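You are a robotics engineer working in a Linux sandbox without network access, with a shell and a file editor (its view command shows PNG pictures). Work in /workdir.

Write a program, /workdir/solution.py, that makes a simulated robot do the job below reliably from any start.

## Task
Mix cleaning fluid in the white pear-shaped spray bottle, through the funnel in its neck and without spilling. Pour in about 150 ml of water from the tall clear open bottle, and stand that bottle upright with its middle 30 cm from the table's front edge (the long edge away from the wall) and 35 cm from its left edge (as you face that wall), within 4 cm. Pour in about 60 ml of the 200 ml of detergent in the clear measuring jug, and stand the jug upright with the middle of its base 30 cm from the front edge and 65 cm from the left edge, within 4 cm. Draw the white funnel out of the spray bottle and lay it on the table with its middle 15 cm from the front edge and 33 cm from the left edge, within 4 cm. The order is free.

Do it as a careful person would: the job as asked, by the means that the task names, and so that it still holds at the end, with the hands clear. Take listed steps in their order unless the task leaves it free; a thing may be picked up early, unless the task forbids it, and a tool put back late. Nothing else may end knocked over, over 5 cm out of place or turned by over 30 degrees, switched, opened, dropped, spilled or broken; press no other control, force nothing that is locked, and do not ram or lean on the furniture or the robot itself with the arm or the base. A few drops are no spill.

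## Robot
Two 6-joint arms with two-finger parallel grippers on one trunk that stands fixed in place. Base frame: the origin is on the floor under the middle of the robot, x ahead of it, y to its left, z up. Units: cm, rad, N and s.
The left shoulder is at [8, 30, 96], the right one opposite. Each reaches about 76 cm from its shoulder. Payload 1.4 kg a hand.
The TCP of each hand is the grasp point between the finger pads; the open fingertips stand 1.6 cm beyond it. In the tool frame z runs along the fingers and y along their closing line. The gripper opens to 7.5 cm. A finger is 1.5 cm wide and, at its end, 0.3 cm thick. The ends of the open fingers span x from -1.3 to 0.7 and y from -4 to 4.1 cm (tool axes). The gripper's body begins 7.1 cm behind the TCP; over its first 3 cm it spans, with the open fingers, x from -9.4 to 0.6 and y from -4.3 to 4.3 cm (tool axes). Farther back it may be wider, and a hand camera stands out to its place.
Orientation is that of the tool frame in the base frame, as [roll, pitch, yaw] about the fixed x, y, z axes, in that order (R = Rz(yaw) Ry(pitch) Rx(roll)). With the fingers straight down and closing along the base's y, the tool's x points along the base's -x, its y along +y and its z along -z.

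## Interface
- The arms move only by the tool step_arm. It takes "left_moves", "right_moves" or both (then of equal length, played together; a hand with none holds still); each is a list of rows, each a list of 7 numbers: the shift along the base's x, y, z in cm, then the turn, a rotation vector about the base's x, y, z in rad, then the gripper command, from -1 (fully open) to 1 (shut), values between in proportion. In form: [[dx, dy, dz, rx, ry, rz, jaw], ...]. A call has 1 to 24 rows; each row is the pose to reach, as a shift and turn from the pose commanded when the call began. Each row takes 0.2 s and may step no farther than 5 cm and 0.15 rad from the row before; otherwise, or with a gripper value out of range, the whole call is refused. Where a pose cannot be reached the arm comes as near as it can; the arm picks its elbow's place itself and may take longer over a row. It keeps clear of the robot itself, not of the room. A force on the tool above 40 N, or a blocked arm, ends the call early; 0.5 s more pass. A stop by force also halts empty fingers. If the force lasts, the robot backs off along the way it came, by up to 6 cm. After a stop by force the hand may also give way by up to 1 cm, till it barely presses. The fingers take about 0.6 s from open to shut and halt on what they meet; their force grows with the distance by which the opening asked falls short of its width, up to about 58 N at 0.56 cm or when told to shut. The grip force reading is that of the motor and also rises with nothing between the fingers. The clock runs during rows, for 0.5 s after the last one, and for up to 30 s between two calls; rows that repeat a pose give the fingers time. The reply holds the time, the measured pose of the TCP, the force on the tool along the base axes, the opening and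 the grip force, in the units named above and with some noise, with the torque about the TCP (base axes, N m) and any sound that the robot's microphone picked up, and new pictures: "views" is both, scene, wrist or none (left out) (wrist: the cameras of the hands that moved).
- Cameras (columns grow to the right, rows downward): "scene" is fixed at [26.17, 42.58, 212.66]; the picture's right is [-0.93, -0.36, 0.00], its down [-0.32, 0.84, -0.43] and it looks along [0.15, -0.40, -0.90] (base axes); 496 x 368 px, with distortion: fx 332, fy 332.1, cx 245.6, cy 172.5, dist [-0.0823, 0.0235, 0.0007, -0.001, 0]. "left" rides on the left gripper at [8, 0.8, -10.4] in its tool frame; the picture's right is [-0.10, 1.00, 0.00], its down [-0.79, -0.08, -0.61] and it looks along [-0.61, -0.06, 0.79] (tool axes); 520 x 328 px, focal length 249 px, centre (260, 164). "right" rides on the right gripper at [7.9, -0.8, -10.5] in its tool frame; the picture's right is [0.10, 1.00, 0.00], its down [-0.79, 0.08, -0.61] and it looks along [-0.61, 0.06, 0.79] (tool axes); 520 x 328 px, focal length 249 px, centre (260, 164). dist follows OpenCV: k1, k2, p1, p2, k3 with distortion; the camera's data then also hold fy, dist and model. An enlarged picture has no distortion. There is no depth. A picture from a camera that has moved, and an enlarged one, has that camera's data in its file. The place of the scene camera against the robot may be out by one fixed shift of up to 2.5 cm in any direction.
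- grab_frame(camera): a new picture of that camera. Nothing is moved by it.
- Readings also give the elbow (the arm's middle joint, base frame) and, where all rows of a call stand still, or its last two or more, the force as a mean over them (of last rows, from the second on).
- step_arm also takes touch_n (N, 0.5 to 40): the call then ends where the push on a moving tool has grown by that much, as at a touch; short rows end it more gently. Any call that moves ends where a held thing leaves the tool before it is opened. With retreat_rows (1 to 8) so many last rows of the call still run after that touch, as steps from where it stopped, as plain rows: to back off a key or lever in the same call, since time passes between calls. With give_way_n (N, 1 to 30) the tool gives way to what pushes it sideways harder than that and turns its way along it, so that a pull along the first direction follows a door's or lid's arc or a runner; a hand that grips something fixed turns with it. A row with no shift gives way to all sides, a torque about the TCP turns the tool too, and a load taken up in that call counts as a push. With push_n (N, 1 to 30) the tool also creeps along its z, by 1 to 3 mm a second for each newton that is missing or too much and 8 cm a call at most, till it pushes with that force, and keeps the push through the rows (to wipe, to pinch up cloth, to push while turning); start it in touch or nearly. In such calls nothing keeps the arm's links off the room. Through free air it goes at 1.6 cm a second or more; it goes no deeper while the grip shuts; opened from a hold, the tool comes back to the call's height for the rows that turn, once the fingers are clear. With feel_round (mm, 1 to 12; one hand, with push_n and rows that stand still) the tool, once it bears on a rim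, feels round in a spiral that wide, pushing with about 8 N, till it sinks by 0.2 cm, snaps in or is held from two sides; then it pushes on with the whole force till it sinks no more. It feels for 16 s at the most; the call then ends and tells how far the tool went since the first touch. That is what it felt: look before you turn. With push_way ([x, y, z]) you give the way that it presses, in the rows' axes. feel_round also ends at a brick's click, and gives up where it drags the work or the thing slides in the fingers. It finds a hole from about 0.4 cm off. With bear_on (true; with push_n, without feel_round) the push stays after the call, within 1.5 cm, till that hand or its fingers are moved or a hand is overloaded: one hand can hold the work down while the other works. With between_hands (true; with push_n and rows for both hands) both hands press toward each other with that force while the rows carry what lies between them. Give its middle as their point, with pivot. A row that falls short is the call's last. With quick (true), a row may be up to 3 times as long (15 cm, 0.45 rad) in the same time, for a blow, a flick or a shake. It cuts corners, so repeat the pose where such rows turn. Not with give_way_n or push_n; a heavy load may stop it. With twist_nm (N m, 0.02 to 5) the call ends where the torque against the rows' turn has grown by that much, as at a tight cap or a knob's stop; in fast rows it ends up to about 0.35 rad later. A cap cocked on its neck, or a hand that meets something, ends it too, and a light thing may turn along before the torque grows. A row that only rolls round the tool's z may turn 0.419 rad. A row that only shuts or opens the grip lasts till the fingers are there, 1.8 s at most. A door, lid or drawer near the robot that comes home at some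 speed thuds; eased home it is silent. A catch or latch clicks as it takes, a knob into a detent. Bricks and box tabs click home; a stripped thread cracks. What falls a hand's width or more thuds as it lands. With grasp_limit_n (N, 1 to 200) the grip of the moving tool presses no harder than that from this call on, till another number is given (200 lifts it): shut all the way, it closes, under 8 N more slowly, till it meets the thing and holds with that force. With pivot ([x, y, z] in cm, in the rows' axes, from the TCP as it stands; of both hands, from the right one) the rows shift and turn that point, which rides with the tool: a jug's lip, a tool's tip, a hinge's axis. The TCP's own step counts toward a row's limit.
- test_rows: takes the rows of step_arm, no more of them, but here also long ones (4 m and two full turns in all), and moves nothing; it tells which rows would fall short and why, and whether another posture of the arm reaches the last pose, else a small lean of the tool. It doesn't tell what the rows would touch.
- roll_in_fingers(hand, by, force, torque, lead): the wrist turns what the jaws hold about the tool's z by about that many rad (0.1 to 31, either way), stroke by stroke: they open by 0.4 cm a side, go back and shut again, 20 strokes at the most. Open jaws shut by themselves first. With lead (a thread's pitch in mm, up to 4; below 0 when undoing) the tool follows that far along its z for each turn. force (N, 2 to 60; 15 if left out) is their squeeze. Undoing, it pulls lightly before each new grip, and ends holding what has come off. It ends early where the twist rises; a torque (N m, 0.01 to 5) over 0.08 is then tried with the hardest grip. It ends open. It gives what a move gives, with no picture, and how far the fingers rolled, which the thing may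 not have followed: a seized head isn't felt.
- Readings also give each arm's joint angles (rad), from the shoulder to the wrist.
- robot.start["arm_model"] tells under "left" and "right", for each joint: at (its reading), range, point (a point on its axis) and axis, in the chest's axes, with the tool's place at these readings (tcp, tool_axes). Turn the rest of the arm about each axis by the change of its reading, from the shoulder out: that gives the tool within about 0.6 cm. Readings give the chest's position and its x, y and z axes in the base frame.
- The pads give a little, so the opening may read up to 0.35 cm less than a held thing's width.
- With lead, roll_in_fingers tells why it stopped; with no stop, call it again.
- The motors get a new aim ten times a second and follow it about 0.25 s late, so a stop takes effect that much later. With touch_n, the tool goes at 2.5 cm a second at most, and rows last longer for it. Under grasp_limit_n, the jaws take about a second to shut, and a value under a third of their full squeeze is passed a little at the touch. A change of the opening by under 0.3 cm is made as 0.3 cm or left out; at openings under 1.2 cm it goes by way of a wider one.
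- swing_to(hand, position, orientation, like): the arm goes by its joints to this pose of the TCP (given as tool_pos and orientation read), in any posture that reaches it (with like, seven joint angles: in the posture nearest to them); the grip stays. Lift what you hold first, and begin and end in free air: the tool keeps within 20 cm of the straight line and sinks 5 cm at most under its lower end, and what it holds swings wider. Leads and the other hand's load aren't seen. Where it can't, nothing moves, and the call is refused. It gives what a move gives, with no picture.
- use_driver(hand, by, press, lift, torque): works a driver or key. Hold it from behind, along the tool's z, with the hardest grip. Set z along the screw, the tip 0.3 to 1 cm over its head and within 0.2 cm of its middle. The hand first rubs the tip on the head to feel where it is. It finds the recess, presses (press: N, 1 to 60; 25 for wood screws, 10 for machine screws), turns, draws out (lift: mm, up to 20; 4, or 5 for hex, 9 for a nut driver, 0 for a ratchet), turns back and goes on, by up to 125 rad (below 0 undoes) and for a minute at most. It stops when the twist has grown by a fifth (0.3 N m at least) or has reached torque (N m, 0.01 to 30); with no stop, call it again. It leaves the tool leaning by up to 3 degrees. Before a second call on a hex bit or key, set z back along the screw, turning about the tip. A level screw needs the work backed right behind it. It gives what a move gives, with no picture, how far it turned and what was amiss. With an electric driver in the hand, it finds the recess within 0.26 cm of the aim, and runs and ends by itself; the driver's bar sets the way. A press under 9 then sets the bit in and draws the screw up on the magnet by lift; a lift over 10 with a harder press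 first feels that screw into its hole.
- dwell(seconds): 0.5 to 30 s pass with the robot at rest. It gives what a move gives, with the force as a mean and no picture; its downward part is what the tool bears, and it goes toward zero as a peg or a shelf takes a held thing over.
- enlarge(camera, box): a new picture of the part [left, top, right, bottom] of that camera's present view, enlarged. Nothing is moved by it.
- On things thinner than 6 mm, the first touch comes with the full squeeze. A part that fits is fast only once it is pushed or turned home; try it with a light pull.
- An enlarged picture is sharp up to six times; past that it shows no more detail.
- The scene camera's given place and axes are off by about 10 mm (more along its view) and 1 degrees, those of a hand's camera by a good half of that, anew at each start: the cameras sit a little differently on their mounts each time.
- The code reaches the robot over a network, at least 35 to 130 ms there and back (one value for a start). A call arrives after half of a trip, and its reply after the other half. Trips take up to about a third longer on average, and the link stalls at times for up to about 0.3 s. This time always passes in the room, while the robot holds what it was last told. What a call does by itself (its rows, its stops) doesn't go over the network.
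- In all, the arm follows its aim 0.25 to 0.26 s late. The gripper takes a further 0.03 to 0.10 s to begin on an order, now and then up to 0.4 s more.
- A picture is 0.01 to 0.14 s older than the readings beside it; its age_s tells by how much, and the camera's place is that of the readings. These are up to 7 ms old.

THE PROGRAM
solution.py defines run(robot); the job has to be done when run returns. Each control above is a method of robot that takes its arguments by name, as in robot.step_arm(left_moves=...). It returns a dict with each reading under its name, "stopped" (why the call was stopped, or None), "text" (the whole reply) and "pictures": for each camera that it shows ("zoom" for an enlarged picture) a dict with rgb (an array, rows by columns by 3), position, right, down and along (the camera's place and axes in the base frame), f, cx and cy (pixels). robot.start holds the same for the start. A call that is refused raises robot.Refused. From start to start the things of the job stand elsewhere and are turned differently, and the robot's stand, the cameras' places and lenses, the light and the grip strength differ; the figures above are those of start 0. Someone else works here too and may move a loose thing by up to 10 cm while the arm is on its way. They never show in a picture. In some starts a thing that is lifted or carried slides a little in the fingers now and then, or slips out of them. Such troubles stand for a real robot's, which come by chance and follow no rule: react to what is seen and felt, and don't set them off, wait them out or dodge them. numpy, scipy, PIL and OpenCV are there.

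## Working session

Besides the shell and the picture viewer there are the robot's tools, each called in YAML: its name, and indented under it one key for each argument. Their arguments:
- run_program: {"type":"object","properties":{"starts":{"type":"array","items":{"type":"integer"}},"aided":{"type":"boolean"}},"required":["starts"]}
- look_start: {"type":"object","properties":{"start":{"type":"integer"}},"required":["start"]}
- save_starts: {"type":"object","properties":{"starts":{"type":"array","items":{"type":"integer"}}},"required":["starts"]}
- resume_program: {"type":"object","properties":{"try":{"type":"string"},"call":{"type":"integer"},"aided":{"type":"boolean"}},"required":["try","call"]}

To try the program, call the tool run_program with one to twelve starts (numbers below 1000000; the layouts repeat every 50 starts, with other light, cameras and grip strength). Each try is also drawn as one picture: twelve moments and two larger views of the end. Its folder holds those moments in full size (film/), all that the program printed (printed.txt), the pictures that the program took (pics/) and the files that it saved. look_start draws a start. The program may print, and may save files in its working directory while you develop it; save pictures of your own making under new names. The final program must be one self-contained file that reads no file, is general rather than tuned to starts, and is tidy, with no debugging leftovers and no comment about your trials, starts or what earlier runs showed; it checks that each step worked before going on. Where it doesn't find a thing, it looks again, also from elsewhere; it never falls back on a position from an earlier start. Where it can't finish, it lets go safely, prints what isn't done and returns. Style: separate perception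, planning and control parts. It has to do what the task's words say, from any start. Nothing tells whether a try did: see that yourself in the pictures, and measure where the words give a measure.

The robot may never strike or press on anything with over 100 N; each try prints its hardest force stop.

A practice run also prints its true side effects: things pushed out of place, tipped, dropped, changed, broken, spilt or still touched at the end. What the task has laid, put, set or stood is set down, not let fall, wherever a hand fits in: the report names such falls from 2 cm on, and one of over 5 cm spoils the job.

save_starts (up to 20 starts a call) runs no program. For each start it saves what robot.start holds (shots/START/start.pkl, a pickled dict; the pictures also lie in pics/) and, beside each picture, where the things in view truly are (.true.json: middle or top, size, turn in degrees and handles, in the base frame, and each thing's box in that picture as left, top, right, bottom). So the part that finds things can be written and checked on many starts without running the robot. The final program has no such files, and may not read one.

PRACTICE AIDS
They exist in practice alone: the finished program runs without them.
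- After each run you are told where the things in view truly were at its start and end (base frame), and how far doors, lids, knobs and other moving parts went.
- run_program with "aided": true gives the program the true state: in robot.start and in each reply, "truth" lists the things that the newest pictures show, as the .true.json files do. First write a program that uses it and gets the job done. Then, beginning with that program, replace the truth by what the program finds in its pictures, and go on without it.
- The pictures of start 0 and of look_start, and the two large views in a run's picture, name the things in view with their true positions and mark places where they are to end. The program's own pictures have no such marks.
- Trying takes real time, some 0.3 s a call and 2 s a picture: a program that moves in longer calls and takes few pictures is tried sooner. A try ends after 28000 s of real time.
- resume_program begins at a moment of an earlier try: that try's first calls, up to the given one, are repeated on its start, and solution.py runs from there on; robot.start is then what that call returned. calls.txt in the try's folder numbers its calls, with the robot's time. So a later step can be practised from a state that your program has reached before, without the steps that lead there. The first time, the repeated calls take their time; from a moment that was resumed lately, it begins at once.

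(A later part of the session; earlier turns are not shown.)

```bash
cd /workdir && cat dev/src/36_handcam.py dev/src/38_world.py dev/src/60_control.py
```

```text
# ----------------------------------------------------------------------------------------------
# Perception: the hand cameras
# ----------------------------------------------------------------------------------------------


def reading_pose(reply, side):
    pose = make_pose(reply[side + "_tool_pos"])
    pose[:3, :3] = Rotation.from_euler("xyz", reply[side + "_orientation"]).as_matrix()
    return pose


class HandCamera:
    """The camera on a hand. The fingers that it sees tell where it really sits."""

    def __init__(self, robot, side):
        self.robot, self.side = robot, side
        self.data = robot.start["pictures"][side]
        self.mount = inverse(reading_pose(robot.start, side)) @ camera_pose(self.data)

    def _take(self, box=None):
        if box is None:
            return as_picture(self.robot.grab_frame(camera=self.side)["pictures"][self.side])
        return as_picture(self.robot.enlarge(camera=self.side, box=box)["pictures"]["zoom"])

    def calibrate(self):
        """Fits the mount to the open fingers, seen against something light; tells whether that worked."""
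        given = self.mount
        values, quality = fit(self._take(), finger_outline(self.side),
                              lambda step: inverse(nudge(step, given[:3, 3]) @ given), [0.6] * 3 + [0.4 * DEG] * 3)
        if quality > 0.6:
            self.mount = nudge(values, given[:3, 3]) @ given
        return quality > 0.6

    def _mask(self, picture, opening):
        for corners in gripper_blocks(opening):
            picture.hide(apply(inverse(self.mount), corners), int(4 * picture.focal / self.data["f"]))
        return picture

    def covers(self, points):
        """Which points, given in the tool's frame, would be in view past the open fingers."""
        picture = self._mask(as_picture(self.data), FULL_OPENING)
        return picture.shows(picture.project(apply(inverse(self.mount), points)))

    def look(self, opening, box=None):
        """A picture, or an enlarged part of one, with the gripper left out."""
        return self._mask(self._take(box), opening)

    def close_up(self, opening, balls):
        """An enlarged picture of balls given in the camera's frame."""
        size = np.array(self.data["rgb"].shape[1::-1])
        corners = np.r_[balls[:, :2] - 1.5 * balls[:, 3:], balls[:, :2] + 1.5 * balls[:, 3:]]
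        pixels = [self.data["cx"], self.data["cy"]] + self.data["f"] * corners / np.tile(balls[:, 2:3], (2, 1))
        part = size * min(1.0, (np.ptp(pixels, axis=0) / size).max())
        corner = np.clip((pixels.min(0) + pixels.max(0) - part) / 2, 0, size - part)
        return self.look(opening, [int(value) for value in np.r_[corner, corner + part]])
# ----------------------------------------------------------------------------------------------
# Perception: where everything is
#
# Places are kept in the scene camera's frame. Each arm has a bias that leads from its readings to
# that frame; it is renewed whenever the hand's camera sees a thing whose place is known.
# ----------------------------------------------------------------------------------------------

SURE = {SPRAYER: 0.62, BARE_SPRAYER: 0.55, JUG: 0.55, BOTTLE: 0.42, FUNNEL: 0.5}    # fits better than this are trusted


def moved(pose, origin):
    return float(np.linalg.norm(pose[:3, 3] - origin[:3, 3]))


class World:
    """The table, the things on it, and the looks that keep their places up to date."""

    def __init__(self, robot, arms):
        self.scene = SceneCamera(robot)
        self.arms = arms
        self.table = None
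        self.places = {}
        self.clutter = np.zeros((0, 4))

    def balls(self, *but):
        """Balls that fill the things and the arms, but for those named."""
        places = {**self.places, **{arm.held: arm.pose @ inverse(arm.hold) for arm in self.arms if arm.held}}
        parts = [place_balls(place, thing.balls) for thing, place in places.items() if thing not in but]
        return np.concatenate([np.zeros((0, 4)), *parts, *(arm.balls() for arm in self.arms if arm not in but)])

    def _hide_others(self, picture, camera, point, *but):
        """Leaves out of the picture whatever is in front of the point."""
        balls = place_balls(inverse(camera), self.balls(*but))
        picture.hide_balls(balls[np.linalg.norm(balls[:, :3], axis=1) < np.linalg.norm(point - camera[:3, 3])])

    def survey(self, things):
        """Looks the whole table over for these things."""
        panorama = self.scene.panorama()
        if self.table is None:
            self.table = self.scene.find_table(panorama)
        view = inverse(self.scene.pose)
        spots = apply(self.table, lattice(np.arange(1, 50, 0.5), np.arange(-110, -2, 0.5), [0]))[:, :2]
        for thing in things:
            self.places.pop(thing, None)
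        for thing in things:
            panorama.hide_balls(place_balls(view, self.balls()))
            for place in self.places.values():
                spots = spots[np.linalg.norm(spots - place[:2, 3], axis=1) > 7]
            self.refresh(thing, self.scene.find(panorama, thing, spots)[0], 2)
        panorama.hide_balls(place_balls(view, self.balls() + [0, 0, 0, 2.5]))
        self.clutter = self.scene.find_clutter(panorama, self.table)

    def refresh(self, thing, guess=None, reach=12):
        """Looks closely for a standing thing, around where it was; tells whether it was seen."""
        guess = self.places[thing] if guess is None else guess
        middle = apply(guess, thing.middle)
        for half in sorted({2, reach}):
            picture = self.scene.close_up(middle, 14 + half)
            self._hide_others(picture, self.scene.pose, guess[:3, 3], thing)
            place, quality = self.scene.find(picture, thing, middle[:2] + lattice(span(half, 0.35), span(half, 0.35)))
            if quality > SURE[thing]:
                self.places[thing] = make_pose(place[:3, 3] - guess[:3, 3]) @ guess if thing.round else place
                return True
        return False

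    def refresh_all(self):
        """Looks at all standing things again; returns the farthest that one has moved."""
        before = dict(self.places)
        for thing in before:
            if thing is not FUNNEL:
                self.refresh(thing)
        return max(moved(self.places[thing], place) for thing, place in before.items())

    def sight(self, arm, thing, enlarged=False):
        """Looks at a standing thing from the hand; returns how far it was from where the arm expected it."""
        expected = inverse(arm.pose) @ self.places[thing]
        confirmed = self.refresh(thing)
        place, reading, bias = self.places[thing], arm.reading, arm.bias * [1, 1, 0.6, 1, 1, 1]
        tied = max(each.sightings for each in self.arms) > 1
        spread = [0.9 if tied else 2.5] * 2 + [0.5] + [(1.3 if arm.sightings > 1 else 2.8) * DEG] * 3 + [2 * DEG]

        def pose_of(values):
            hand = nudge(bias + values[..., :6], reading[:3, 3]) @ reading
            return inverse(hand @ arm.camera.mount) @ place @ turn(z=values[..., 6])

        values = self._fit_from(arm, thing, pose_of, spread, enlarged)
        drift = values[:3] * [1, 1, 0] * (tied and not confirmed)
        self.places[thing] = make_pose(-drift) @ place @ turn(z=values[6])
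        arm.bias = bias + values[:6] - np.r_[drift, 0, 0, 0]
        arm.sightings += 1
        for other in self.arms:
            if not other.sightings:
                other.bias[:2] = arm.bias[:2]
        return moved(inverse(arm.pose) @ self.places[thing], expected)

    def _fit_from(self, arm, thing, pose_of, spread, enlarged):
        """Fits unknowns to what a hand's camera shows of the thing."""
        camera = arm.pose @ arm.camera.mount
        middle = apply(camera @ pose_of(np.zeros(len(spread))), thing.middle)
        picture = arm.camera.look(arm.opening)
        self._hide_others(picture, camera, middle, thing, arm)
        values, quality = fit(picture, thing.outline, pose_of, spread)
        if quality < SURE[thing] - 0.08:
            raise Trouble(f"the {arm.side} hand does not see the {thing.name}")
        if enlarged:
            picture = arm.camera.close_up(arm.opening, place_balls(pose_of(values), thing.balls))
            self._hide_others(picture, camera, middle, thing, arm)
            values, _ = refine(picture, thing.outline, pose_of, values, spread, (5, 3, 3))
        arm.camera.latest = picture
        return values

    def sight_held(self, arm, watcher):
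        """Looks, from either hand, at how the thing lies in the arm's fingers; returns how far it has slid."""
        thing = arm.held
        view = inverse(watcher.pose @ watcher.camera.mount) @ arm.pose
        seat = inverse(arm.hold)
        values = self._fit_from(watcher, thing, lambda step: view @ nudge(step, np.zeros(3)) @ seat,
                                [0.8] * 3 + [4 * DEG] * 3, watcher is not arm)
        arm.hold = inverse(nudge(values, np.zeros(3)) @ seat)
        return np.linalg.norm(place_balls(inverse(arm.hold), thing.balls) - place_balls(seat, thing.balls), axis=1).max()

    def gauge(self, arm, watcher, expected, spread):
        return expected
# ----------------------------------------------------------------------------------------------
# Control
# ----------------------------------------------------------------------------------------------


class Arm:
    """One arm. Its joints are soft, so every command leads its goal by what the load will pull it down."""

    ROW_SHIFT, ROW_TURN, ROW_WEIGHT = 3.2, 0.11, 0.9    # the most that one row changes at full pace
    ROWS = 24

    def __init__(self, robot, side):
        self.robot, self.side = robot, side
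        self.camera = HandCamera(robot, side)
        self.bias = np.zeros(6)             # shift and turn of the hand, from its reading to its place
        self.sightings = 0
        self.held = self.hold = None        # the thing in the fingers, and the tool's pose in its frame
        self.load = np.zeros(4)             # centre of gravity in the tool's frame, and weight
        self.jaw = -1.0
        self._note(robot.start)
        self.goal = self.sent = self.reading    # what the arm should read, and what it was told for that

    def _note(self, reply):
        self.reading = reading_pose(reply, self.side)
        self.opening = reply[self.side + "_gripper_width"]

    def to_place(self, readings):
        return nudge(self.bias, readings[..., :3, 3]) @ readings

    def to_reading(self, poses):
        return nudge(-self.bias, poses[..., :3, 3]) @ poses

    @property
    def pose(self):
        """Where the tool is."""
        return self.to_place(self.reading)

    @property
    def aim(self):
        """Where the tool is meant to be."""
        return self.to_place(self.goal)

    def balls(self, pose=None):
        pose = self.pose if pose is None else pose
        links = arm_balls(self.side, joints_for(self.side, self.to_reading(pose))[0]) + np.r_[self.bias[:3], 0]
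        return np.r_[place_balls(pose, hand_balls(self.opening)), links]

    def _lead(self, readings, loads):
        joints, room = joints_for(self.side, readings)
        led = skeleton(self.side, joints - sag(self.side, joints, loads))[2]
        return np.where((room > -0.05)[..., None, None], led, readings)

    def _send(self, commands, **options):
        rows = [[*map(float, difference(command, self.sent)), float(self.jaw)] for command in commands]
        reply = self.robot.step_arm(**{self.side + "_moves": rows}, **options)
        self._note(reply)
        self.sent = commands[-1]
        lost = self.held is not None and self.jaw > 0.99 and self.opening < self.grip.widths[0]
        if lost:
            self.held, self.load = None, np.zeros(4)
        if lost or reply.get("stopped") or "out of reach" in reply["text"]:
            self.goal, self.sent = self.reading, self._lead(self.reading, self.load)
            raise Trouble(f"the {self.side} arm " + ("lost what it held" if lost else
                                                     f"stopped: {reply.get('stopped') or 'out of reach'}"))

    def move(self, poses, pace=1.0, loads=None):
        """Goes straight through these poses, easing in and out, while the load changes to those given."""
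        knots = np.concatenate([[self.goal], self.to_reading(np.reshape(poses, (-1, 4, 4)))])
        loads = np.r_[[self.load], np.broadcast_to(self.load if loads is None else loads, (len(knots) - 1, 4))]
        steps = np.array([difference(end, start) for start, end in zip(knots, knots[1:])])
        efforts = np.max([np.linalg.norm(steps[:, :3], axis=1) / self.ROW_SHIFT,
                          np.linalg.norm(steps[:, 3:], axis=1) / self.ROW_TURN,
                          np.abs(np.diff(loads[:, 3])) / self.ROW_WEIGHT], 0)
        times = np.r_[0, np.cumsum(efforts / pace + 1e-3)]
        calls = int(np.ceil(times[-1] / (self.ROWS - 2)))
        count = min(int(np.ceil(times[-1] / calls)) + 2, self.ROWS)
        speeds = np.tile(np.minimum(np.minimum(np.arange(count), np.arange(count)[::-1]) + 1, 3), calls)
        moments = np.minimum(np.cumsum(speeds) / speeds.sum(), 1) * times[-1]
        for part in moments.reshape(calls, count):
            values = np.stack([np.interp(part, times, column) for column in np.c_[knots[:, :3, 3], loads].T], -1)
            goals = make_pose(values[:, :3], Slerp(times, Rotation.from_matrix(knots[:, :3, :3]))(part).as_rotvec())
            self.goal, self.load = goals[-1], values[-1, 3:]
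            self._send(self._lead(goals, values[:, 3:]))

    def settle(self, within=0.25):
        """Makes up for what friction has left between the tool and its goal."""
        for _ in range(2):
            miss = difference(self.goal, self.reading)
            if np.linalg.norm(miss[:3]) + 5 * np.linalg.norm(miss[3:]) < within:
                return
            if np.linalg.norm(miss[:3]) > 3:
                raise Trouble(f"something holds the {self.side} hand back")
            self._send([nudge(np.clip(miss, [-2] * 3 + [-0.07] * 3, [2] * 3 + [0.07] * 3), self.sent[:3, 3]) @ self.sent])

    def wait(self, seconds):
        self._note(self.robot.dwell(seconds=seconds))

    def set_opening(self, opening):
        """The fingers take this opening during the next move."""
        self.jaw = 1 - 2 * opening / FULL_OPENING

    def shut(self, thing, grip, place):
        self.jaw = 1.0
        self._send([self.sent] * 3, grasp_limit_n=grip.force)
        if not grip.widths[0] < self.opening < grip.widths[1]:
            return False
        self.held, self.grip, self.hold = thing, grip, inverse(place) @ self.pose
        return True

    def let_go(self, opening):
        self.held = None
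        self.set_opening(opening)
        self._send([self.sent] * 2)

    def burden(self, volume=0.0, tilt=0.0):
        """The load that the held thing makes."""
        return place_balls(inverse(self.hold), self.held.load(volume, tilt)[None])[0]

    def present_grip(self):
        """The grip, put right for how the thing lies in the fingers now."""
        return self.grip._replace(way=self.hold @ inverse(self.grip.way[-1]) @ self.grip.way)
```

```bash
cd /workdir && cat dev/src/50_planning.py
```

```text
# ----------------------------------------------------------------------------------------------
# Planning: free space and routes
# ----------------------------------------------------------------------------------------------

TOO_RISKY = 20.0
LIFT = 3.5


def tool_pose(position, azimuth, pitch):
    """The tool pointing toward the azimuth and down by the pitch, with its camera under it."""
    return make_pose(position) @ turn(z=azimuth) @ turn(y=np.pi / 2 + pitch)


def rest_pose(side):
    return tool_pose((29, 38 * SIDES[side], 113), 17 * DEG * SIDES[side], 20 * DEG)


def clearance(balls, obstacles):
    """For each set of balls in a stack, the narrowest gap to the obstacles."""
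    flat = balls.reshape(-1, 4)
    gaps = (cdist(flat[:, :3], obstacles[:, :3]) - obstacles[:, 3]).min(1, initial=99) - flat[:, 3]
    return gaps.reshape(balls.shape[:-1]).min(-1)


def shortfall(value, enough):
    return np.maximum(1 - value / enough, 0) ** 2


class Space:
    """The room that one arm has, with a given opening and maybe a thing in its fingers."""

    def __init__(self, world, arm, opening, thing=None, hold=None):
        self.arm = arm
        self.obstacles = world.balls(arm, thing)
        self.clutter = world.clutter
        self.hand = hand_balls(opening)
        self.cargo = np.zeros((0, 4)) if hold is None else place_balls(inverse(hold), thing.balls)

    def risk(self, poses):
        """For each pose of the tool: 0 where all is wide, more near things and near the joints' ends."""
        flat = poses.reshape(-1, 4, 4)
        joints, room = joints_for(self.arm.side, self.arm.to_reading(flat))
        risks = np.full(len(flat), np.inf)
        reachable = np.flatnonzero(room > 0.04)
        for first in range(0, len(reachable), 200):
            part = reachable[first:first + 200]
            links = arm_balls(self.arm.side, joints[part]) + np.r_[self.arm.bias[:3], 0]
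            own = np.concatenate([place_balls(flat[part], self.hand), links], 1)
            balls = np.concatenate([own, place_balls(flat[part], self.cargo)], 1)
            gap, height = clearance(balls, self.obstacles), (own[..., 2] - own[..., 3]).min(1) - TABLE_HEIGHT
            risks[part] = (6 * shortfall(gap, 4) + 20 * shortfall(gap, 0.6) + 25 * shortfall(height, 2)
                           + 3 * shortfall(room[part], 0.3)
                           + 2 * np.minimum(shortfall(clearance(balls, self.clutter), 2), 3))
        return risks.reshape(poses.shape[:-2])

    def route(self, start, goal):
        """Poses by which straight moves lead from start to goal."""
        rng, count = np.random.default_rng(0), 250
        steps = np.clip(rng.uniform(-0.2, 1.2, (count, 1)), 0, 1) * difference(goal, start)
        vias = nudge(steps, start[:3, 3]) @ start
        scale = rng.uniform(0.2, 1, count)
        vias[:, :3, :3] = turn(z=rng.normal(0, 20 * DEG, count) * scale)[:, :3, :3] @ vias[:, :3, :3]
        vias[:, :3, 3] += rng.uniform((-24, -16, -3), (6, 16, 22), (count, 3)) * scale[:, None]
        cargo = place_balls(vias, self.cargo)
        aloft = (cargo[..., 2] - cargo[..., 3]).min(1, initial=999) > TABLE_HEIGHT + LIFT - 0.5
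        nodes = np.concatenate([[start, goal], vias[aloft & (self.risk(vias) < 2)][:60]])
        limit = max(TOO_RISKY, np.nan_to_num(self.risk(nodes[:2]), posinf=0).max() + 1)
        costs = 6 + cdist(nodes[:, :3, 3], nodes[:, :3, 3]) + 10 * cdist(*[nodes[:, :3, :3].reshape(-1, 9)] * 2)
        checked = set()
        while True:
            lengths, previous = dijkstra(costs, indices=0, return_predecessors=True)
            if not np.isfinite(lengths[1]):
                raise Trouble(f"there is no free way for the {self.arm.side} arm")
            path = [1]
            while path[0]:
                path.insert(0, previous[path[0]])
            legs = set(zip(path, path[1:])) - checked
            if not legs:
                return nodes[path[1:]]
            for a, b in legs:
                risks = self.risk(between(nodes[a], nodes[b]))
                costs[a, b] = costs[b, a] = costs[a, b] + 4 * risks.sum() if risks.max() < limit else np.inf
                checked |= {(a, b), (b, a)}


# ----------------------------------------------------------------------------------------------
# Planning: grips, places and pours
# ----------------------------------------------------------------------------------------------

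# way: poses of the tool in the thing's frame; it looks from the first two and shuts at the last.
# widths: between which openings the fingers halt if they have the thing.
Grip = namedtuple("Grip", "way opening force widths")
Choice = namedtuple("Choice", "cost arm grip place target")

# While a vessel tips, its lip stays this far short of the funnel's middle and this far over its rim.
POUR_WAYS = {BOTTLE: {"tilt": [0, 25, 45, 58, 72, 90], "short": [9, 6, 3, 1.5, 1, 1], "over": [6, 8, 9, 7, 4.5, 3.5]},
             JUG: {"tilt": [0, 25, 45, 60, 80], "short": [9, 6, 3.5, 1.6, 1.4], "over": [4, 5, 6.5, 5, 4]}}
GAUGE_TILT = 45 * DEG


def side_grips(vessel):
    """Grips from which a roll of the wrist tips the vessel, to the left or to the right."""
    for azimuth in (-np.pi / 2, np.pi / 2):
        if vessel is BOTTLE:
            way = [tool_pose(13.5 * UP + (0.6 - back) * heading(azimuth), azimuth, pitch * DEG)
                   for back, pitch in ((15, 28), (7, 10), (0, 10))]
            yield Grip(np.array(way), FULL_OPENING, 200, (5.0, 6.2))
        else:
            way = [tool_pose([-9.65, 0, height] - back * heading(azimuth), azimuth, pitch * DEG)
                   for back, height, pitch in ((10, 11, 28), (4.5, 8.7, 20), (0, 8.7, 20))]
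            yield Grip(np.array(way), 3.2, 200, (0.6, 1.6))


def rim_grips(thing):
    """Grips that come down astride the rim, away from the jug's spout and handle or the funnel's tab."""
    if thing is JUG:
        angles = np.r_[45:150:10, -45:-150:-10]
        radius, stops, force, widths = 5.85, ((9, 19.5, 33), (0, 17.3, 33), (0, 13.2, 35)), 200, (0.3, 1.3)
    else:
        angles = np.r_[40:321:10]
        radius, stops, force, widths = 4.55, ((8, 12.8, 24), (0, 12.2, 21), (0, 9.1, 27)), 20, (0.08, 0.9)
    for angle in angles * DEG:
        for azimuth in (angle - np.pi / 2, angle + np.pi / 2):
            way = [tool_pose(radius * heading(angle) - back * heading(azimuth) + height * UP, azimuth, pitch * DEG)
                   for back, height, pitch in stops]
            yield Grip(np.array(way), 3.0, force, widths)


def handling_costs(world, arm, thing, grip, places, stops=3):
    """The risk of taking the thing from each of these places, or (by two stops of the way) of leaving it there."""
    hold = grip.way[-1]
    empty = Space(world, arm, grip.opening, thing).risk(places[:, None] @ grip.way[-stops:]).max(1)
    laden = np.full(len(places), np.inf)
    open_to = empty < TOO_RISKY
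    lifted = shift(z=np.array([0, LIFT])) @ places[open_to, None] @ hold
    laden[open_to] = Space(world, arm, np.mean(grip.widths), thing, hold).risk(lifted).max(1)
    slant = wrap(bearing((places @ hold)[:, :3, 2]) - bearing(places[:, :3, 3] - shoulder_of(arm.side)))
    return np.maximum(empty, laden) + 0.5 * slant ** 2


def plan_put(world, arm, thing, grip, goal):
    """The cheapest pose in which to leave the thing at the goal, and its cost."""
    offsets = np.r_[[[0, 0, 0]], 1.5 * heading(np.arange(0, 360, 60) * DEG)]
    resting = np.eye(4)[None]
    if thing is FUNNEL:     # on its side, with the tab where it keeps the funnel from rolling
        resting = shift(z=0.45) @ turn(y=65 * DEG) @ turn(z=np.array([-46, 46]) * DEG)
        resting = make_pose(-apply(resting, FUNNEL_MIDDLE) * [1, 1, 0]) @ resting
    offset, yaw, rest = lattice(range(len(offsets)), range(0, 360, 10), range(len(resting))).T
    places = standing(np.c_[goal[:2] + offsets[offset, :2], yaw * DEG]) @ resting[rest]
    costs = handling_costs(world, arm, thing, grip, places, 2) + 1.0 * (offset > 0)
    return places[costs.argmin()], costs.min()


def pour_poses(sprayer, vessel, stance, tilts):
    """Poses of the vessel as it tips over the funnel.

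    The stance is the direction it tips to, and a bank about its own axis, which saves reach.
    """
    way, (direction, bank) = POUR_WAYS[vessel], stance
    short, over = (np.interp(np.divide(tilts, DEG), way["tilt"], way[key]) for key in ("short", "over"))
    lip = make_pose(sprayer[:3, 3] + SPRAYER_TOP * UP) @ turn(z=direction) @ shift(-short, 0, over)
    return lip @ turn(y=tilts) @ make_pose(-vessel.lip) @ turn(z=bank)


def pour_tilts(vessel, kept):
    return np.linspace(0, vessel.tilt_keeping(kept) + 5 * DEG, 10)


def plan_pour(world, arm, vessel, grip, kept):
    """The cheapest stance in which to tip the vessel till it keeps this much, and its cost."""
    stances = lattice(np.arange(0, 360, 8), span(24, 6)) * DEG
    poses = pour_poses(world.places[SPRAYER], vessel, stances.T[..., None], pour_tilts(vessel, kept)) @ grip.way[-1]
    risks = Space(world, arm, np.mean(grip.widths), vessel, grip.way[-1]).risk(poses)
    costs = risks.max(1) + 0.3 * risks.mean(1) + 0.5 * np.cos(stances[:, 0]) ** 2
    costs += (2 if vessel.round else 20) * stances[:, 1] ** 2 + 0.5 * SIDES[arm.side] * np.sin(stances[:, 0]) + 0.5
    return stances[costs.argmin()], costs.min()


def pouring_grips(world, vessel, kept, goal):
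    """The arms and grips with which the vessel can be poured from and stood at its goal, with that cost."""
    for arm in world.arms:
        for grip in side_grips(vessel):
            cost = plan_pour(world, arm, vessel, grip, kept)[1] + plan_put(world, arm, vessel, grip, goal)[1]
            if cost < TOO_RISKY:
                yield arm, grip, cost


def cheapest(choices, what):
    best = min(choices, key=lambda choice: choice.cost, default=None)
    if best is None or not best.cost < 2 * TOO_RISKY:
        raise Trouble(f"no arm has room to {what}")
    return best


def pick_choices(world, vessel, grips):
    """Ways to take the vessel, as it stands, with one of the pouring grips."""
    places = world.places[vessel] @ turn(z=np.arange(0, 360 if vessel.round else 1, 5) * DEG)
    for arm, grip, later in grips:
        costs = handling_costs(world, arm, vessel, grip, places)
        if costs.min() < TOO_RISKY:
            yield Choice(costs.min() + later, arm, grip, places[costs.argmin()], None)


def turn_choices(world, grips):
    """Ways to take the jug by its rim and stand it where its handle is within reach, or nearer to that."""
    place, yaws = world.places[JUG], np.arange(0, 360, 12) * DEG
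    spots = lattice(world.table[0, 3] + np.arange(12, 27, 3.5), place[1, 3] + span(12, 4))
    targets = standing(np.c_[np.repeat(spots, len(yaws), 0), np.tile(yaws, len(spots))])
    later = np.full((len(spots), len(yaws)), np.inf)
    for arm, grip, cost in grips:
        costs = handling_costs(world, arm, JUG, grip, targets).reshape(later.shape)
        later = np.minimum(later, cost + ndimage.maximum_filter1d(costs, 3, mode="wrap"))
    apart = np.abs(wrap(yaws[:, None] - yaws))
    later = (later[:, None] + 4 * (apart > 0.01) + 2 * apart).min(2).ravel()
    later += 0.05 * np.linalg.norm(targets[:, :3, 3] - place[:3, 3], axis=1)
    for grip in rim_grips(JUG):
        for arm in world.arms:
            first = handling_costs(world, arm, JUG, grip, place[None])[0]
            if first < TOO_RISKY:
                costs = 3 + first + later + handling_costs(world, arm, JUG, grip, targets, 2)
                yield Choice(costs.min(), arm, grip, place, targets[costs.argmin()])


def draw_poses(seated, arm, lean):
    """Poses of the funnel on its way up through the neck. Leaning it toward the arm saves reach."""
    axis = np.cross(UP, unit((shoulder_of(arm.side) - seated[:3, 3]) * [1, 1, 0]))
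    rises, shares = np.array([1.2, 2.5, 4.0, 6.0]), np.array([0.2, 0.5, 0.8, 1.0])
    leaning = nudge(np.c_[np.zeros((4, 3)), lean * shares[:, None] * axis], apply(seated, (16.5 - FUNNEL_SEAT) * UP))
    return leaning @ shift(z=rises) @ seated


def funnel_choices(world, goal):
    """Ways to take the funnel and draw it out, such that it can be laid at its goal."""
    seated = world.places[SPRAYER] @ shift(z=FUNNEL_SEAT)
    leans = np.array([0, 8, 16, 24]) * DEG
    for arm in world.arms:
        space = Space(world, arm, 3.0, SPRAYER)
        draws = np.array([draw_poses(seated, arm, lean) for lean in leans])
        for grip in rim_grips(FUNNEL):
            costs = space.risk(seated @ grip.way).max() + space.risk(draws @ grip.way[-1]).max(1) + 3 * leans
            if costs.min() < TOO_RISKY:
                cost = costs.min() + plan_put(world, arm, FUNNEL, grip, goal)[1]
                yield Choice(cost, arm, grip, seated, leans[costs.argmin()])


def plan_watch(world, watcher, arm, stance, volume, kept):
    """A pose from which the free hand's camera sees the spray bottle and the liquid in the vessel over it."""
    vessel, sprayer = arm.held, world.places[SPRAYER]
    way = pour_poses(sprayer, vessel, stance, np.r_[GAUGE_TILT, pour_tilts(vessel, kept)[::3]])
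    swept = [arm.balls(pose @ arm.hold) for pose in way]
    space = Space(world, watcher, FULL_OPENING)
    space.obstacles = np.concatenate([space.obstacles, *swept, *place_balls(way, vessel.balls)]) + [0, 0, 0, 2]
    surface = apply(way[0], vessel.filled(volume, way[0, 2, :3])[-2000::100])
    sights = [(surface, 10, [vessel]), (apply(way[0], vessel.balls[:, :3]), 10, [vessel]),
              (apply(sprayer, lattice([-3, 3], [-3, 3], np.linspace(0, SPRAYER_TOP, 6))), 8, [vessel, SPRAYER])]
    target = (apply(way[0], vessel.middle) + apply(sprayer, SPRAYER.middle)) / 2
    eyes = lattice(np.arange(14, 48, 5.0), target[1] + SIDES[watcher.side] * np.arange(0, 50, 5.0), [104, 109, 114, 119])
    rays = unit(target - eyes)
    rolls, leads = lattice(span(90, 30), [16, 22, 30]).T * DEG
    aimed = tool_pose(eyes, bearing(rays), -np.arcsin(rays[:, 2]))[:, None]
    poses = aimed @ turn(z=rolls) @ turn(y=leads) @ make_pose(-watcher.camera.mount[:3, 3])
    costs = space.risk(poses) + (2 * (rays @ heading(stance[0])) ** 2 + 0.005 * (eyes[:, 2] - surface[0, 2]) ** 2
                                 + 0.004 * (np.linalg.norm(target - eyes, axis=1) - 36) ** 2)[:, None]
    for points, weight, but in sights:
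        blockers = np.r_[swept[0], world.balls(arm, watcher, *but)]
        seen = watcher.camera.covers(apply(inverse(poses), points)) & in_sight(eyes, points, blockers)[:, None]
        costs += weight * (1 - seen.mean(2))
    if not np.isfinite(costs.min()):
        raise Trouble(f"the {watcher.side} hand has no place to watch from")
    return poses.reshape(-1, 4, 4)[costs.argmin()]


def in_sight(eyes, points, balls):
    """For each eye and each point: whether no ball lies between them."""
    rays, centres = points - eyes[:, None], balls[:, :3] - eyes[:, None]
    along = np.clip(rays @ np.swapaxes(centres, 1, 2) / dot(rays, rays)[..., None], 0, 1)
    return (np.linalg.norm(along[..., None] * rays[:, :, None] - centres[:, None], axis=-1) > balls[:, 3]).all(2)
```

```bash
cd /workdir && cat dev/src/80_job.py; cat dev/debug.py; cat dev/build.sh; ls dev dev/src runs
```

```text
# ----------------------------------------------------------------------------------------------
# The job
# ----------------------------------------------------------------------------------------------

DOSES = {BOTTLE: 150.0, JUG: 60.0}
USUAL_FILLS = {BOTTLE: 300.0, JUG: 200.0}
GOALS = {BOTTLE: (30, 35), JUG: (30, 65), FUNNEL: (15, 33)}     # from the table's front and left edges


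class Job:
    def __init__(self, robot):
        self.arms = [Arm(robot, side) for side in SIDES]
        self.world = World(robot, self.arms)
        self.volumes = dict(USUAL_FILLS)    # what each vessel holds now
        self.fills = {}                     # what it held before the first pour

    def goal(self, thing):
        front, left = GOALS[thing]
        return apply(self.world.table, (front, -left, 0))

    def kept(self, vessel):
        """What is to stay in the vessel."""
        return self.fills.get(vessel, self.volumes[vessel]) - DOSES[vessel]

    def other(self, arm):
        return self.arms[arm is self.arms[0]]

    # Moving about

    def travel(self, arm, goal):
        space = Space(self.world, arm, arm.opening, arm.held, arm.hold if arm.held else None)
        arm.move(space.route(arm.aim, goal), 0.6 if arm.held else 1.0)

    def park(self, arm):
        rest = arm.to_place(rest_pose(arm.side))
        if moved(arm.aim, rest) > 1:
            self.travel(arm, rest)

    def get_ready(self):
        for arm in self.arms:
            start = arm.aim
            arm.move([tool_pose(start[:3, 3] + [0, 0, 3], bearing(start[:3, 3] - shoulder_of(arm.side)), 60 * DEG),
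                      rest_pose(arm.side)])
            if not arm.camera.calibrate():
                raise Trouble(f"the {arm.side} camera does not see its fingers")
        self.world.survey([SPRAYER, JUG, BOTTLE])

    # Taking and leaving

    def take(self, thing, plan, stand=None):
        """Takes the thing in the way that plan() finds best. It is looked for as part of the stand it sits in."""
        world, stand = self.world, stand or thing
        for _ in range(4):
            world.refresh_all()
            choice = plan()
            arm, grip = choice.arm, choice.grip
            seat = inverse(world.places[stand]) @ choice.place
            self.park(self.other(arm))
            arm.set_opening(grip.opening)
            self.travel(arm, choice.place @ grip.way[0])
            if max(world.sight(arm, stand), world.refresh_all()) < 2:
                break
        else:
            raise Trouble(f"the {thing.name} is not where it is expected")
        try:
            for _ in range(3):
                arm.move(world.places[stand] @ seat @ grip.way[1], 0.7)
                arm.settle()
                surprise = world.sight(arm, stand)
                if surprise > 2.5:
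                    raise Trouble(f"the {thing.name} has moved")
                if surprise < 0.4:
                    break
            place = world.places[stand] @ seat
            arm.move(place @ grip.way[1:], 0.4)
            arm.settle()
            if not arm.shut(thing, grip, place):
                arm.let_go(grip.opening)
                arm.move(place @ grip.way[1], 0.4)
                raise Trouble(f"the fingers missed the {thing.name}")
        except Trouble:
            raise
        del world.places[stand]
        return choice._replace(place=place)

    def lift(self, arm):
        arm.move(shift(z=np.array([0.3, LIFT])) @ arm.aim, 0.6, arm.burden(self.volumes[arm.held]))
        arm.settle(0.8)
        self.world.sight_held(arm, arm)

    def leave(self, arm, place):
        """Sets the held thing down at this place and draws the fingers back from it."""
        thing = arm.held
        self.travel(arm, shift(z=LIFT) @ place @ arm.hold)
        self.world.sight_held(arm, arm)
        arm.move(shift(z=1.5) @ place @ arm.hold, 0.4)
        arm.settle(0.8)
        arm.move(shift(z=np.array([-0.3, 0])) @ place @ arm.hold, 0.4, [arm.load, arm.load * [1, 1, 1, 0]])
        away = place @ arm.present_grip().way[1]
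        self.world.places[thing] = place
        arm.let_go(arm.grip.opening)
        arm.move(away, 0.4)

    # Pouring

    def tip(self, arm, stance, tilts, pace):
        """Tips the held vessel through these tilts, allowing for the weight that runs out."""
        vessel = arm.held
        poses = pour_poses(self.world.places[SPRAYER], vessel, stance, tilts)
        loads = []
        for tilt in tilts:
            self.volumes[vessel] = min(self.volumes[vessel], vessel.volume_under(vessel.lip, turn(y=tilt)[2, :3]))
            loads.append(arm.burden(self.volumes[vessel], tilt))
        arm.move(poses @ arm.hold, pace, loads)

    def pour(self, vessel):
        world = self.world

        def plan():
            grips = list(pouring_grips(world, vessel, self.kept(vessel), self.goal(vessel)))
            choices = list(pick_choices(world, vessel, grips))
            if vessel is JUG and grips and min([99] + [c.cost for c in choices]) > 3 + min(cost for *_, cost in grips):
                choices += turn_choices(world, grips)
            return cheapest(choices, f"pour from the {vessel.name}")

        for _ in range(4):
            choice = self.take(vessel, plan)
            arm = choice.arm
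            self.lift(arm)
            if choice.target is None:
                break
            self.leave(arm, choice.target)
        watcher = self.other(arm)
        stance, _ = plan_pour(world, arm, vessel, arm.present_grip(), self.kept(vessel))
        self.travel(arm, pour_poses(world.places[SPRAYER], vessel, stance, 0.0) @ arm.hold)
        self.travel(watcher, plan_watch(world, watcher, arm, stance, self.volumes[vessel], self.kept(vessel)))
        self.tip(arm, stance, np.linspace(0, GAUGE_TILT, 5), 0.6)
        self.fills[vessel] = self.volumes[vessel]
        for share in (0.4, 0.8, 1.0, None):
            world.sight(watcher, SPRAYER, True)
            world.sight_held(arm, watcher)
            world.gauge(arm, watcher, self.volumes[vessel], 40)
            if share is None:
                break
            tilts = np.linspace(GAUGE_TILT, vessel.tilt_keeping(self.fills[vessel] - share * DOSES[vessel]), 16)
            self.tip(arm, stance, tilts, 0.3)
            watcher.camera.look(7.5)
            arm.wait(3)
            hold = arm.hold
            world.sight_held(arm, watcher)
            arm.hold = hold
            self.tip(arm, stance, tilts[::-1], 0.5)
        self.tip(arm, stance, np.linspace(GAUGE_TILT, 0, 5), 0.6)
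        self.park(watcher)
        self.leave(arm, plan_put(world, arm, vessel, arm.present_grip(), self.goal(vessel))[0])

    def clear_funnel(self):
        world = self.world
        choice = self.take(FUNNEL, lambda: cheapest(funnel_choices(world, self.goal(FUNNEL)), "draw the funnel"), SPRAYER)
        arm = choice.arm
        world.places[BARE_SPRAYER] = choice.place @ shift(z=-FUNNEL_SEAT)
        arm.move(draw_poses(choice.place, arm, choice.target) @ arm.hold, 0.3, arm.burden())
        world.sight_held(arm, arm)
        self.leave(arm, plan_put(world, arm, FUNNEL, arm.present_grip(), self.goal(FUNNEL))[0])
        self.park(arm)


def run(robot):
    job = Job(robot)
    job.get_ready()
    job.pour(BOTTLE)
    job.pour(JUG)
    job.clear_funnel()


# ---- dev hooks (appended by build.sh dev) ----
import pickle as _pk, time as _tm, traceback as _tb
np.set_printoptions(precision=2, suppress=True, linewidth=200)
_LOG, _NOW = [], {"t": 0, "truth": {}}
_out = open("debug.txt", "w")
def _say(*a): print("%5.1f" % _NOW["t"], *a, file=_out, flush=True)
def _p(T): return "%s az%d pitch%d" % (T[:3, 3].round(1), bearing(T[:3, 2]) / DEG, -np.arcsin(np.clip(T[2, 2],-1,1)) / DEG)
def _d(d): return "%s %s" % (d[:3], (d[3:] / DEG).round(1))
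def _keep(tag, picture, thing, pose, **k):
    _LOG.append(dict(tag=tag, t=_NOW["t"], rgb=picture.rgb.astype("u1"), f=picture.focal, c=picture.centre, hidden=np.packbits(picture.hidden, 1), thing=thing and thing.name, pose=pose, **k))
    return len(_LOG) - 1
def _hook(owner, name):
    def deco(f):
        old = owner[name] if isinstance(owner, dict) else getattr(owner, name)
        new = lambda *a, **k: f(old, *a, **k)
        owner.__setitem__(name, new) if isinstance(owner, dict) else setattr(owner, name, new)
    return deco
_last = {}
@_hook(globals(), "refine")
def _(old, picture, outline, pose_of, *a):
    r = old(picture, outline, pose_of, *a); _last.update(pic=picture, pose=pose_of(r[0]), q=r[1]); return r
@_hook(globals(), "fit")
def _(old, picture, outline, pose_of, *a):
    r = old(picture, outline, pose_of, *a); _last.update(pic=picture, pose=pose_of(r[0]), q=r[1], q0=r[1]); return r
@_hook(World, "_fit_from")
def _(old, self, arm, thing, *a):
    try: return old(self, arm, thing, *a)
    finally: _last["id"] = "#%d q%.2f/%.2f" % (_keep(arm.side, _last["pic"], thing, _last["pose"]), _last["q0"], _last["q"])
@_hook(HandCamera, "calibrate")
def _(old, self):
    m = self.mount; r = old(self); _say("calibrate", self.side, "q%.2f" % _last["q"], _d(difference(self.mount, m))); return r
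@_hook(SceneCamera, "find")
def _(old, self, picture, thing, spots):
    r = old(self, picture, thing, spots)
    if r[1] < SURE[thing] + 0.04 and picture.rgb.shape[1] < 600: _say("  weak scene fit", thing.name, r[0][:2, 3], "q%.2f #%d" % (r[1], _keep("scene", picture, thing, inverse(self.pose) @ r[0])))
    return r
@_hook(World, "refresh")
def _(old, self, thing, *a, **k):
    b = self.places.get(thing); r = old(self, thing, *a, **k)
    if r and (b is None or moved(b, self.places[thing]) > 0.5): _say("  scene:", thing.name, self.places[thing][:2, 3] - self.table[:2, 3], "yaw %d" % (bearing(self.places[thing][:3, 0]) / DEG), "" if b is None else "MOVED " + _d(difference(self.places[thing], b)))
    return r
@_hook(World, "sight")
def _(old, self, arm, thing, *a, **k):
    r = old(self, arm, thing, *a, **k); _say("sight", arm.side, thing.name[:12], _last["id"], "surprise %.2f bias" % r, _d(arm.bias)); return r
@_hook(World, "sight_held")
def _(old, self, arm, watcher, *a):
    h = arm.hold; r = old(self, arm, watcher, *a); tr = _NOW["truth"].get(arm.held.name, {})
    _say("held", arm.held.name, "by", watcher.side, _last["id"], "slid %.2f" % r, _d(difference(arm.hold, h)), "tilt %.1f" % (tilt_of(arm.pose @ inverse(arm.hold)) / DEG), "true", tr.get("tilt"))
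    _LOG[-1].update(place=arm.pose @ inverse(arm.hold)); return r
@_hook(Arm, "shut")
def _(old, self, thing, grip, place):
    r = old(self, thing, grip, place); _say("shut", self.side, thing.name, r, self.opening, _p(self.pose), "off", _d(difference(inverse(place) @ self.pose, grip.way[-1]))); return r
@_hook(Arm, "move")
def _(old, self, *a, **k):
    old(self, *a, **k); d = difference(self.reading, self.goal)
    if np.linalg.norm(d[:3]) > 0.9: _say("  move", self.side, _p(self.goal), "miss", _d(d), "load", self.load[3:])
@_hook(Trouble, "__init__")
def _(old, self, *a): old(self, *a); _say("TROUBLE", *a, _last.get("id"))
class _Robot:
    def __init__(s, r): s.r = r; s.start = r.start; s.Refused = r.Refused
    def __getattr__(s, n):
        def call(**k):
            r = getattr(s.r, n)(**k); _NOW["t"] = r.get("t", _NOW["t"])
            if r.get("truth"): _NOW["truth"] = {t["name"]: t for t in r["truth"]}
            extra = [l for l in r["text"].split("\n") if not l.startswith(("left_", "right_", "chest", "t:", "left joints", "right joints"))]
            if extra and not r.get("pictures"): _say("  text:", extra)
            return r
        return call
@_hook(globals(), "run")
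def _(old, robot):
    try: old(_Robot(robot))
    except Exception: _say(_tb.format_exc()); print("CRASH", _tb.format_exc()[-300:])
    finally: _pk.dump(_LOG, open("fits.pkl", "wb"))
cd /workdir; python - "$@" <<'P'
import glob,sys
s='\n\n'.join(open(f).read() for f in sorted(glob.glob('dev/src/*.py')))
if sys.argv[1:]: s+=open('dev/debug.py').read()+''.join(open(f).read() for f in sys.argv[2:])
open('solution.py','w').write(s); compile(s,'solution.py','exec'); print(s.count('\n'),'lines')
P
dev:
__pycache__
build.sh
core.py
debug.py
fingerfit.py
jugfit.py
last.sh
lib.py
lst.py
m.png
m2.png
mJ.png
mS.png
mW.png
mont.py
par.json
rect.py
shapefit.py
show.py
src
t_bias.py
t_plan.py
t_scene.py
tile.py

dev/src:
10_geometry.py
20_shapes.py
25_things.py
27_robot.py
30_vision.py
34_scene.py
36_handcam.py
38_world.py
50_planning.py
60_control.py
80_job.py

runs:
003_start10
004_start0
005_start0
006_start0
007_start12
008_start1
008_start25
009_start7
010_start11
010_start14
010_start15
010_start18
010_start2
010_start20
010_start27
010_start38
010_start4
010_start5
010_start6
010_start9
011_start1
011_start34
011_start4
012_start1
013_start0
```

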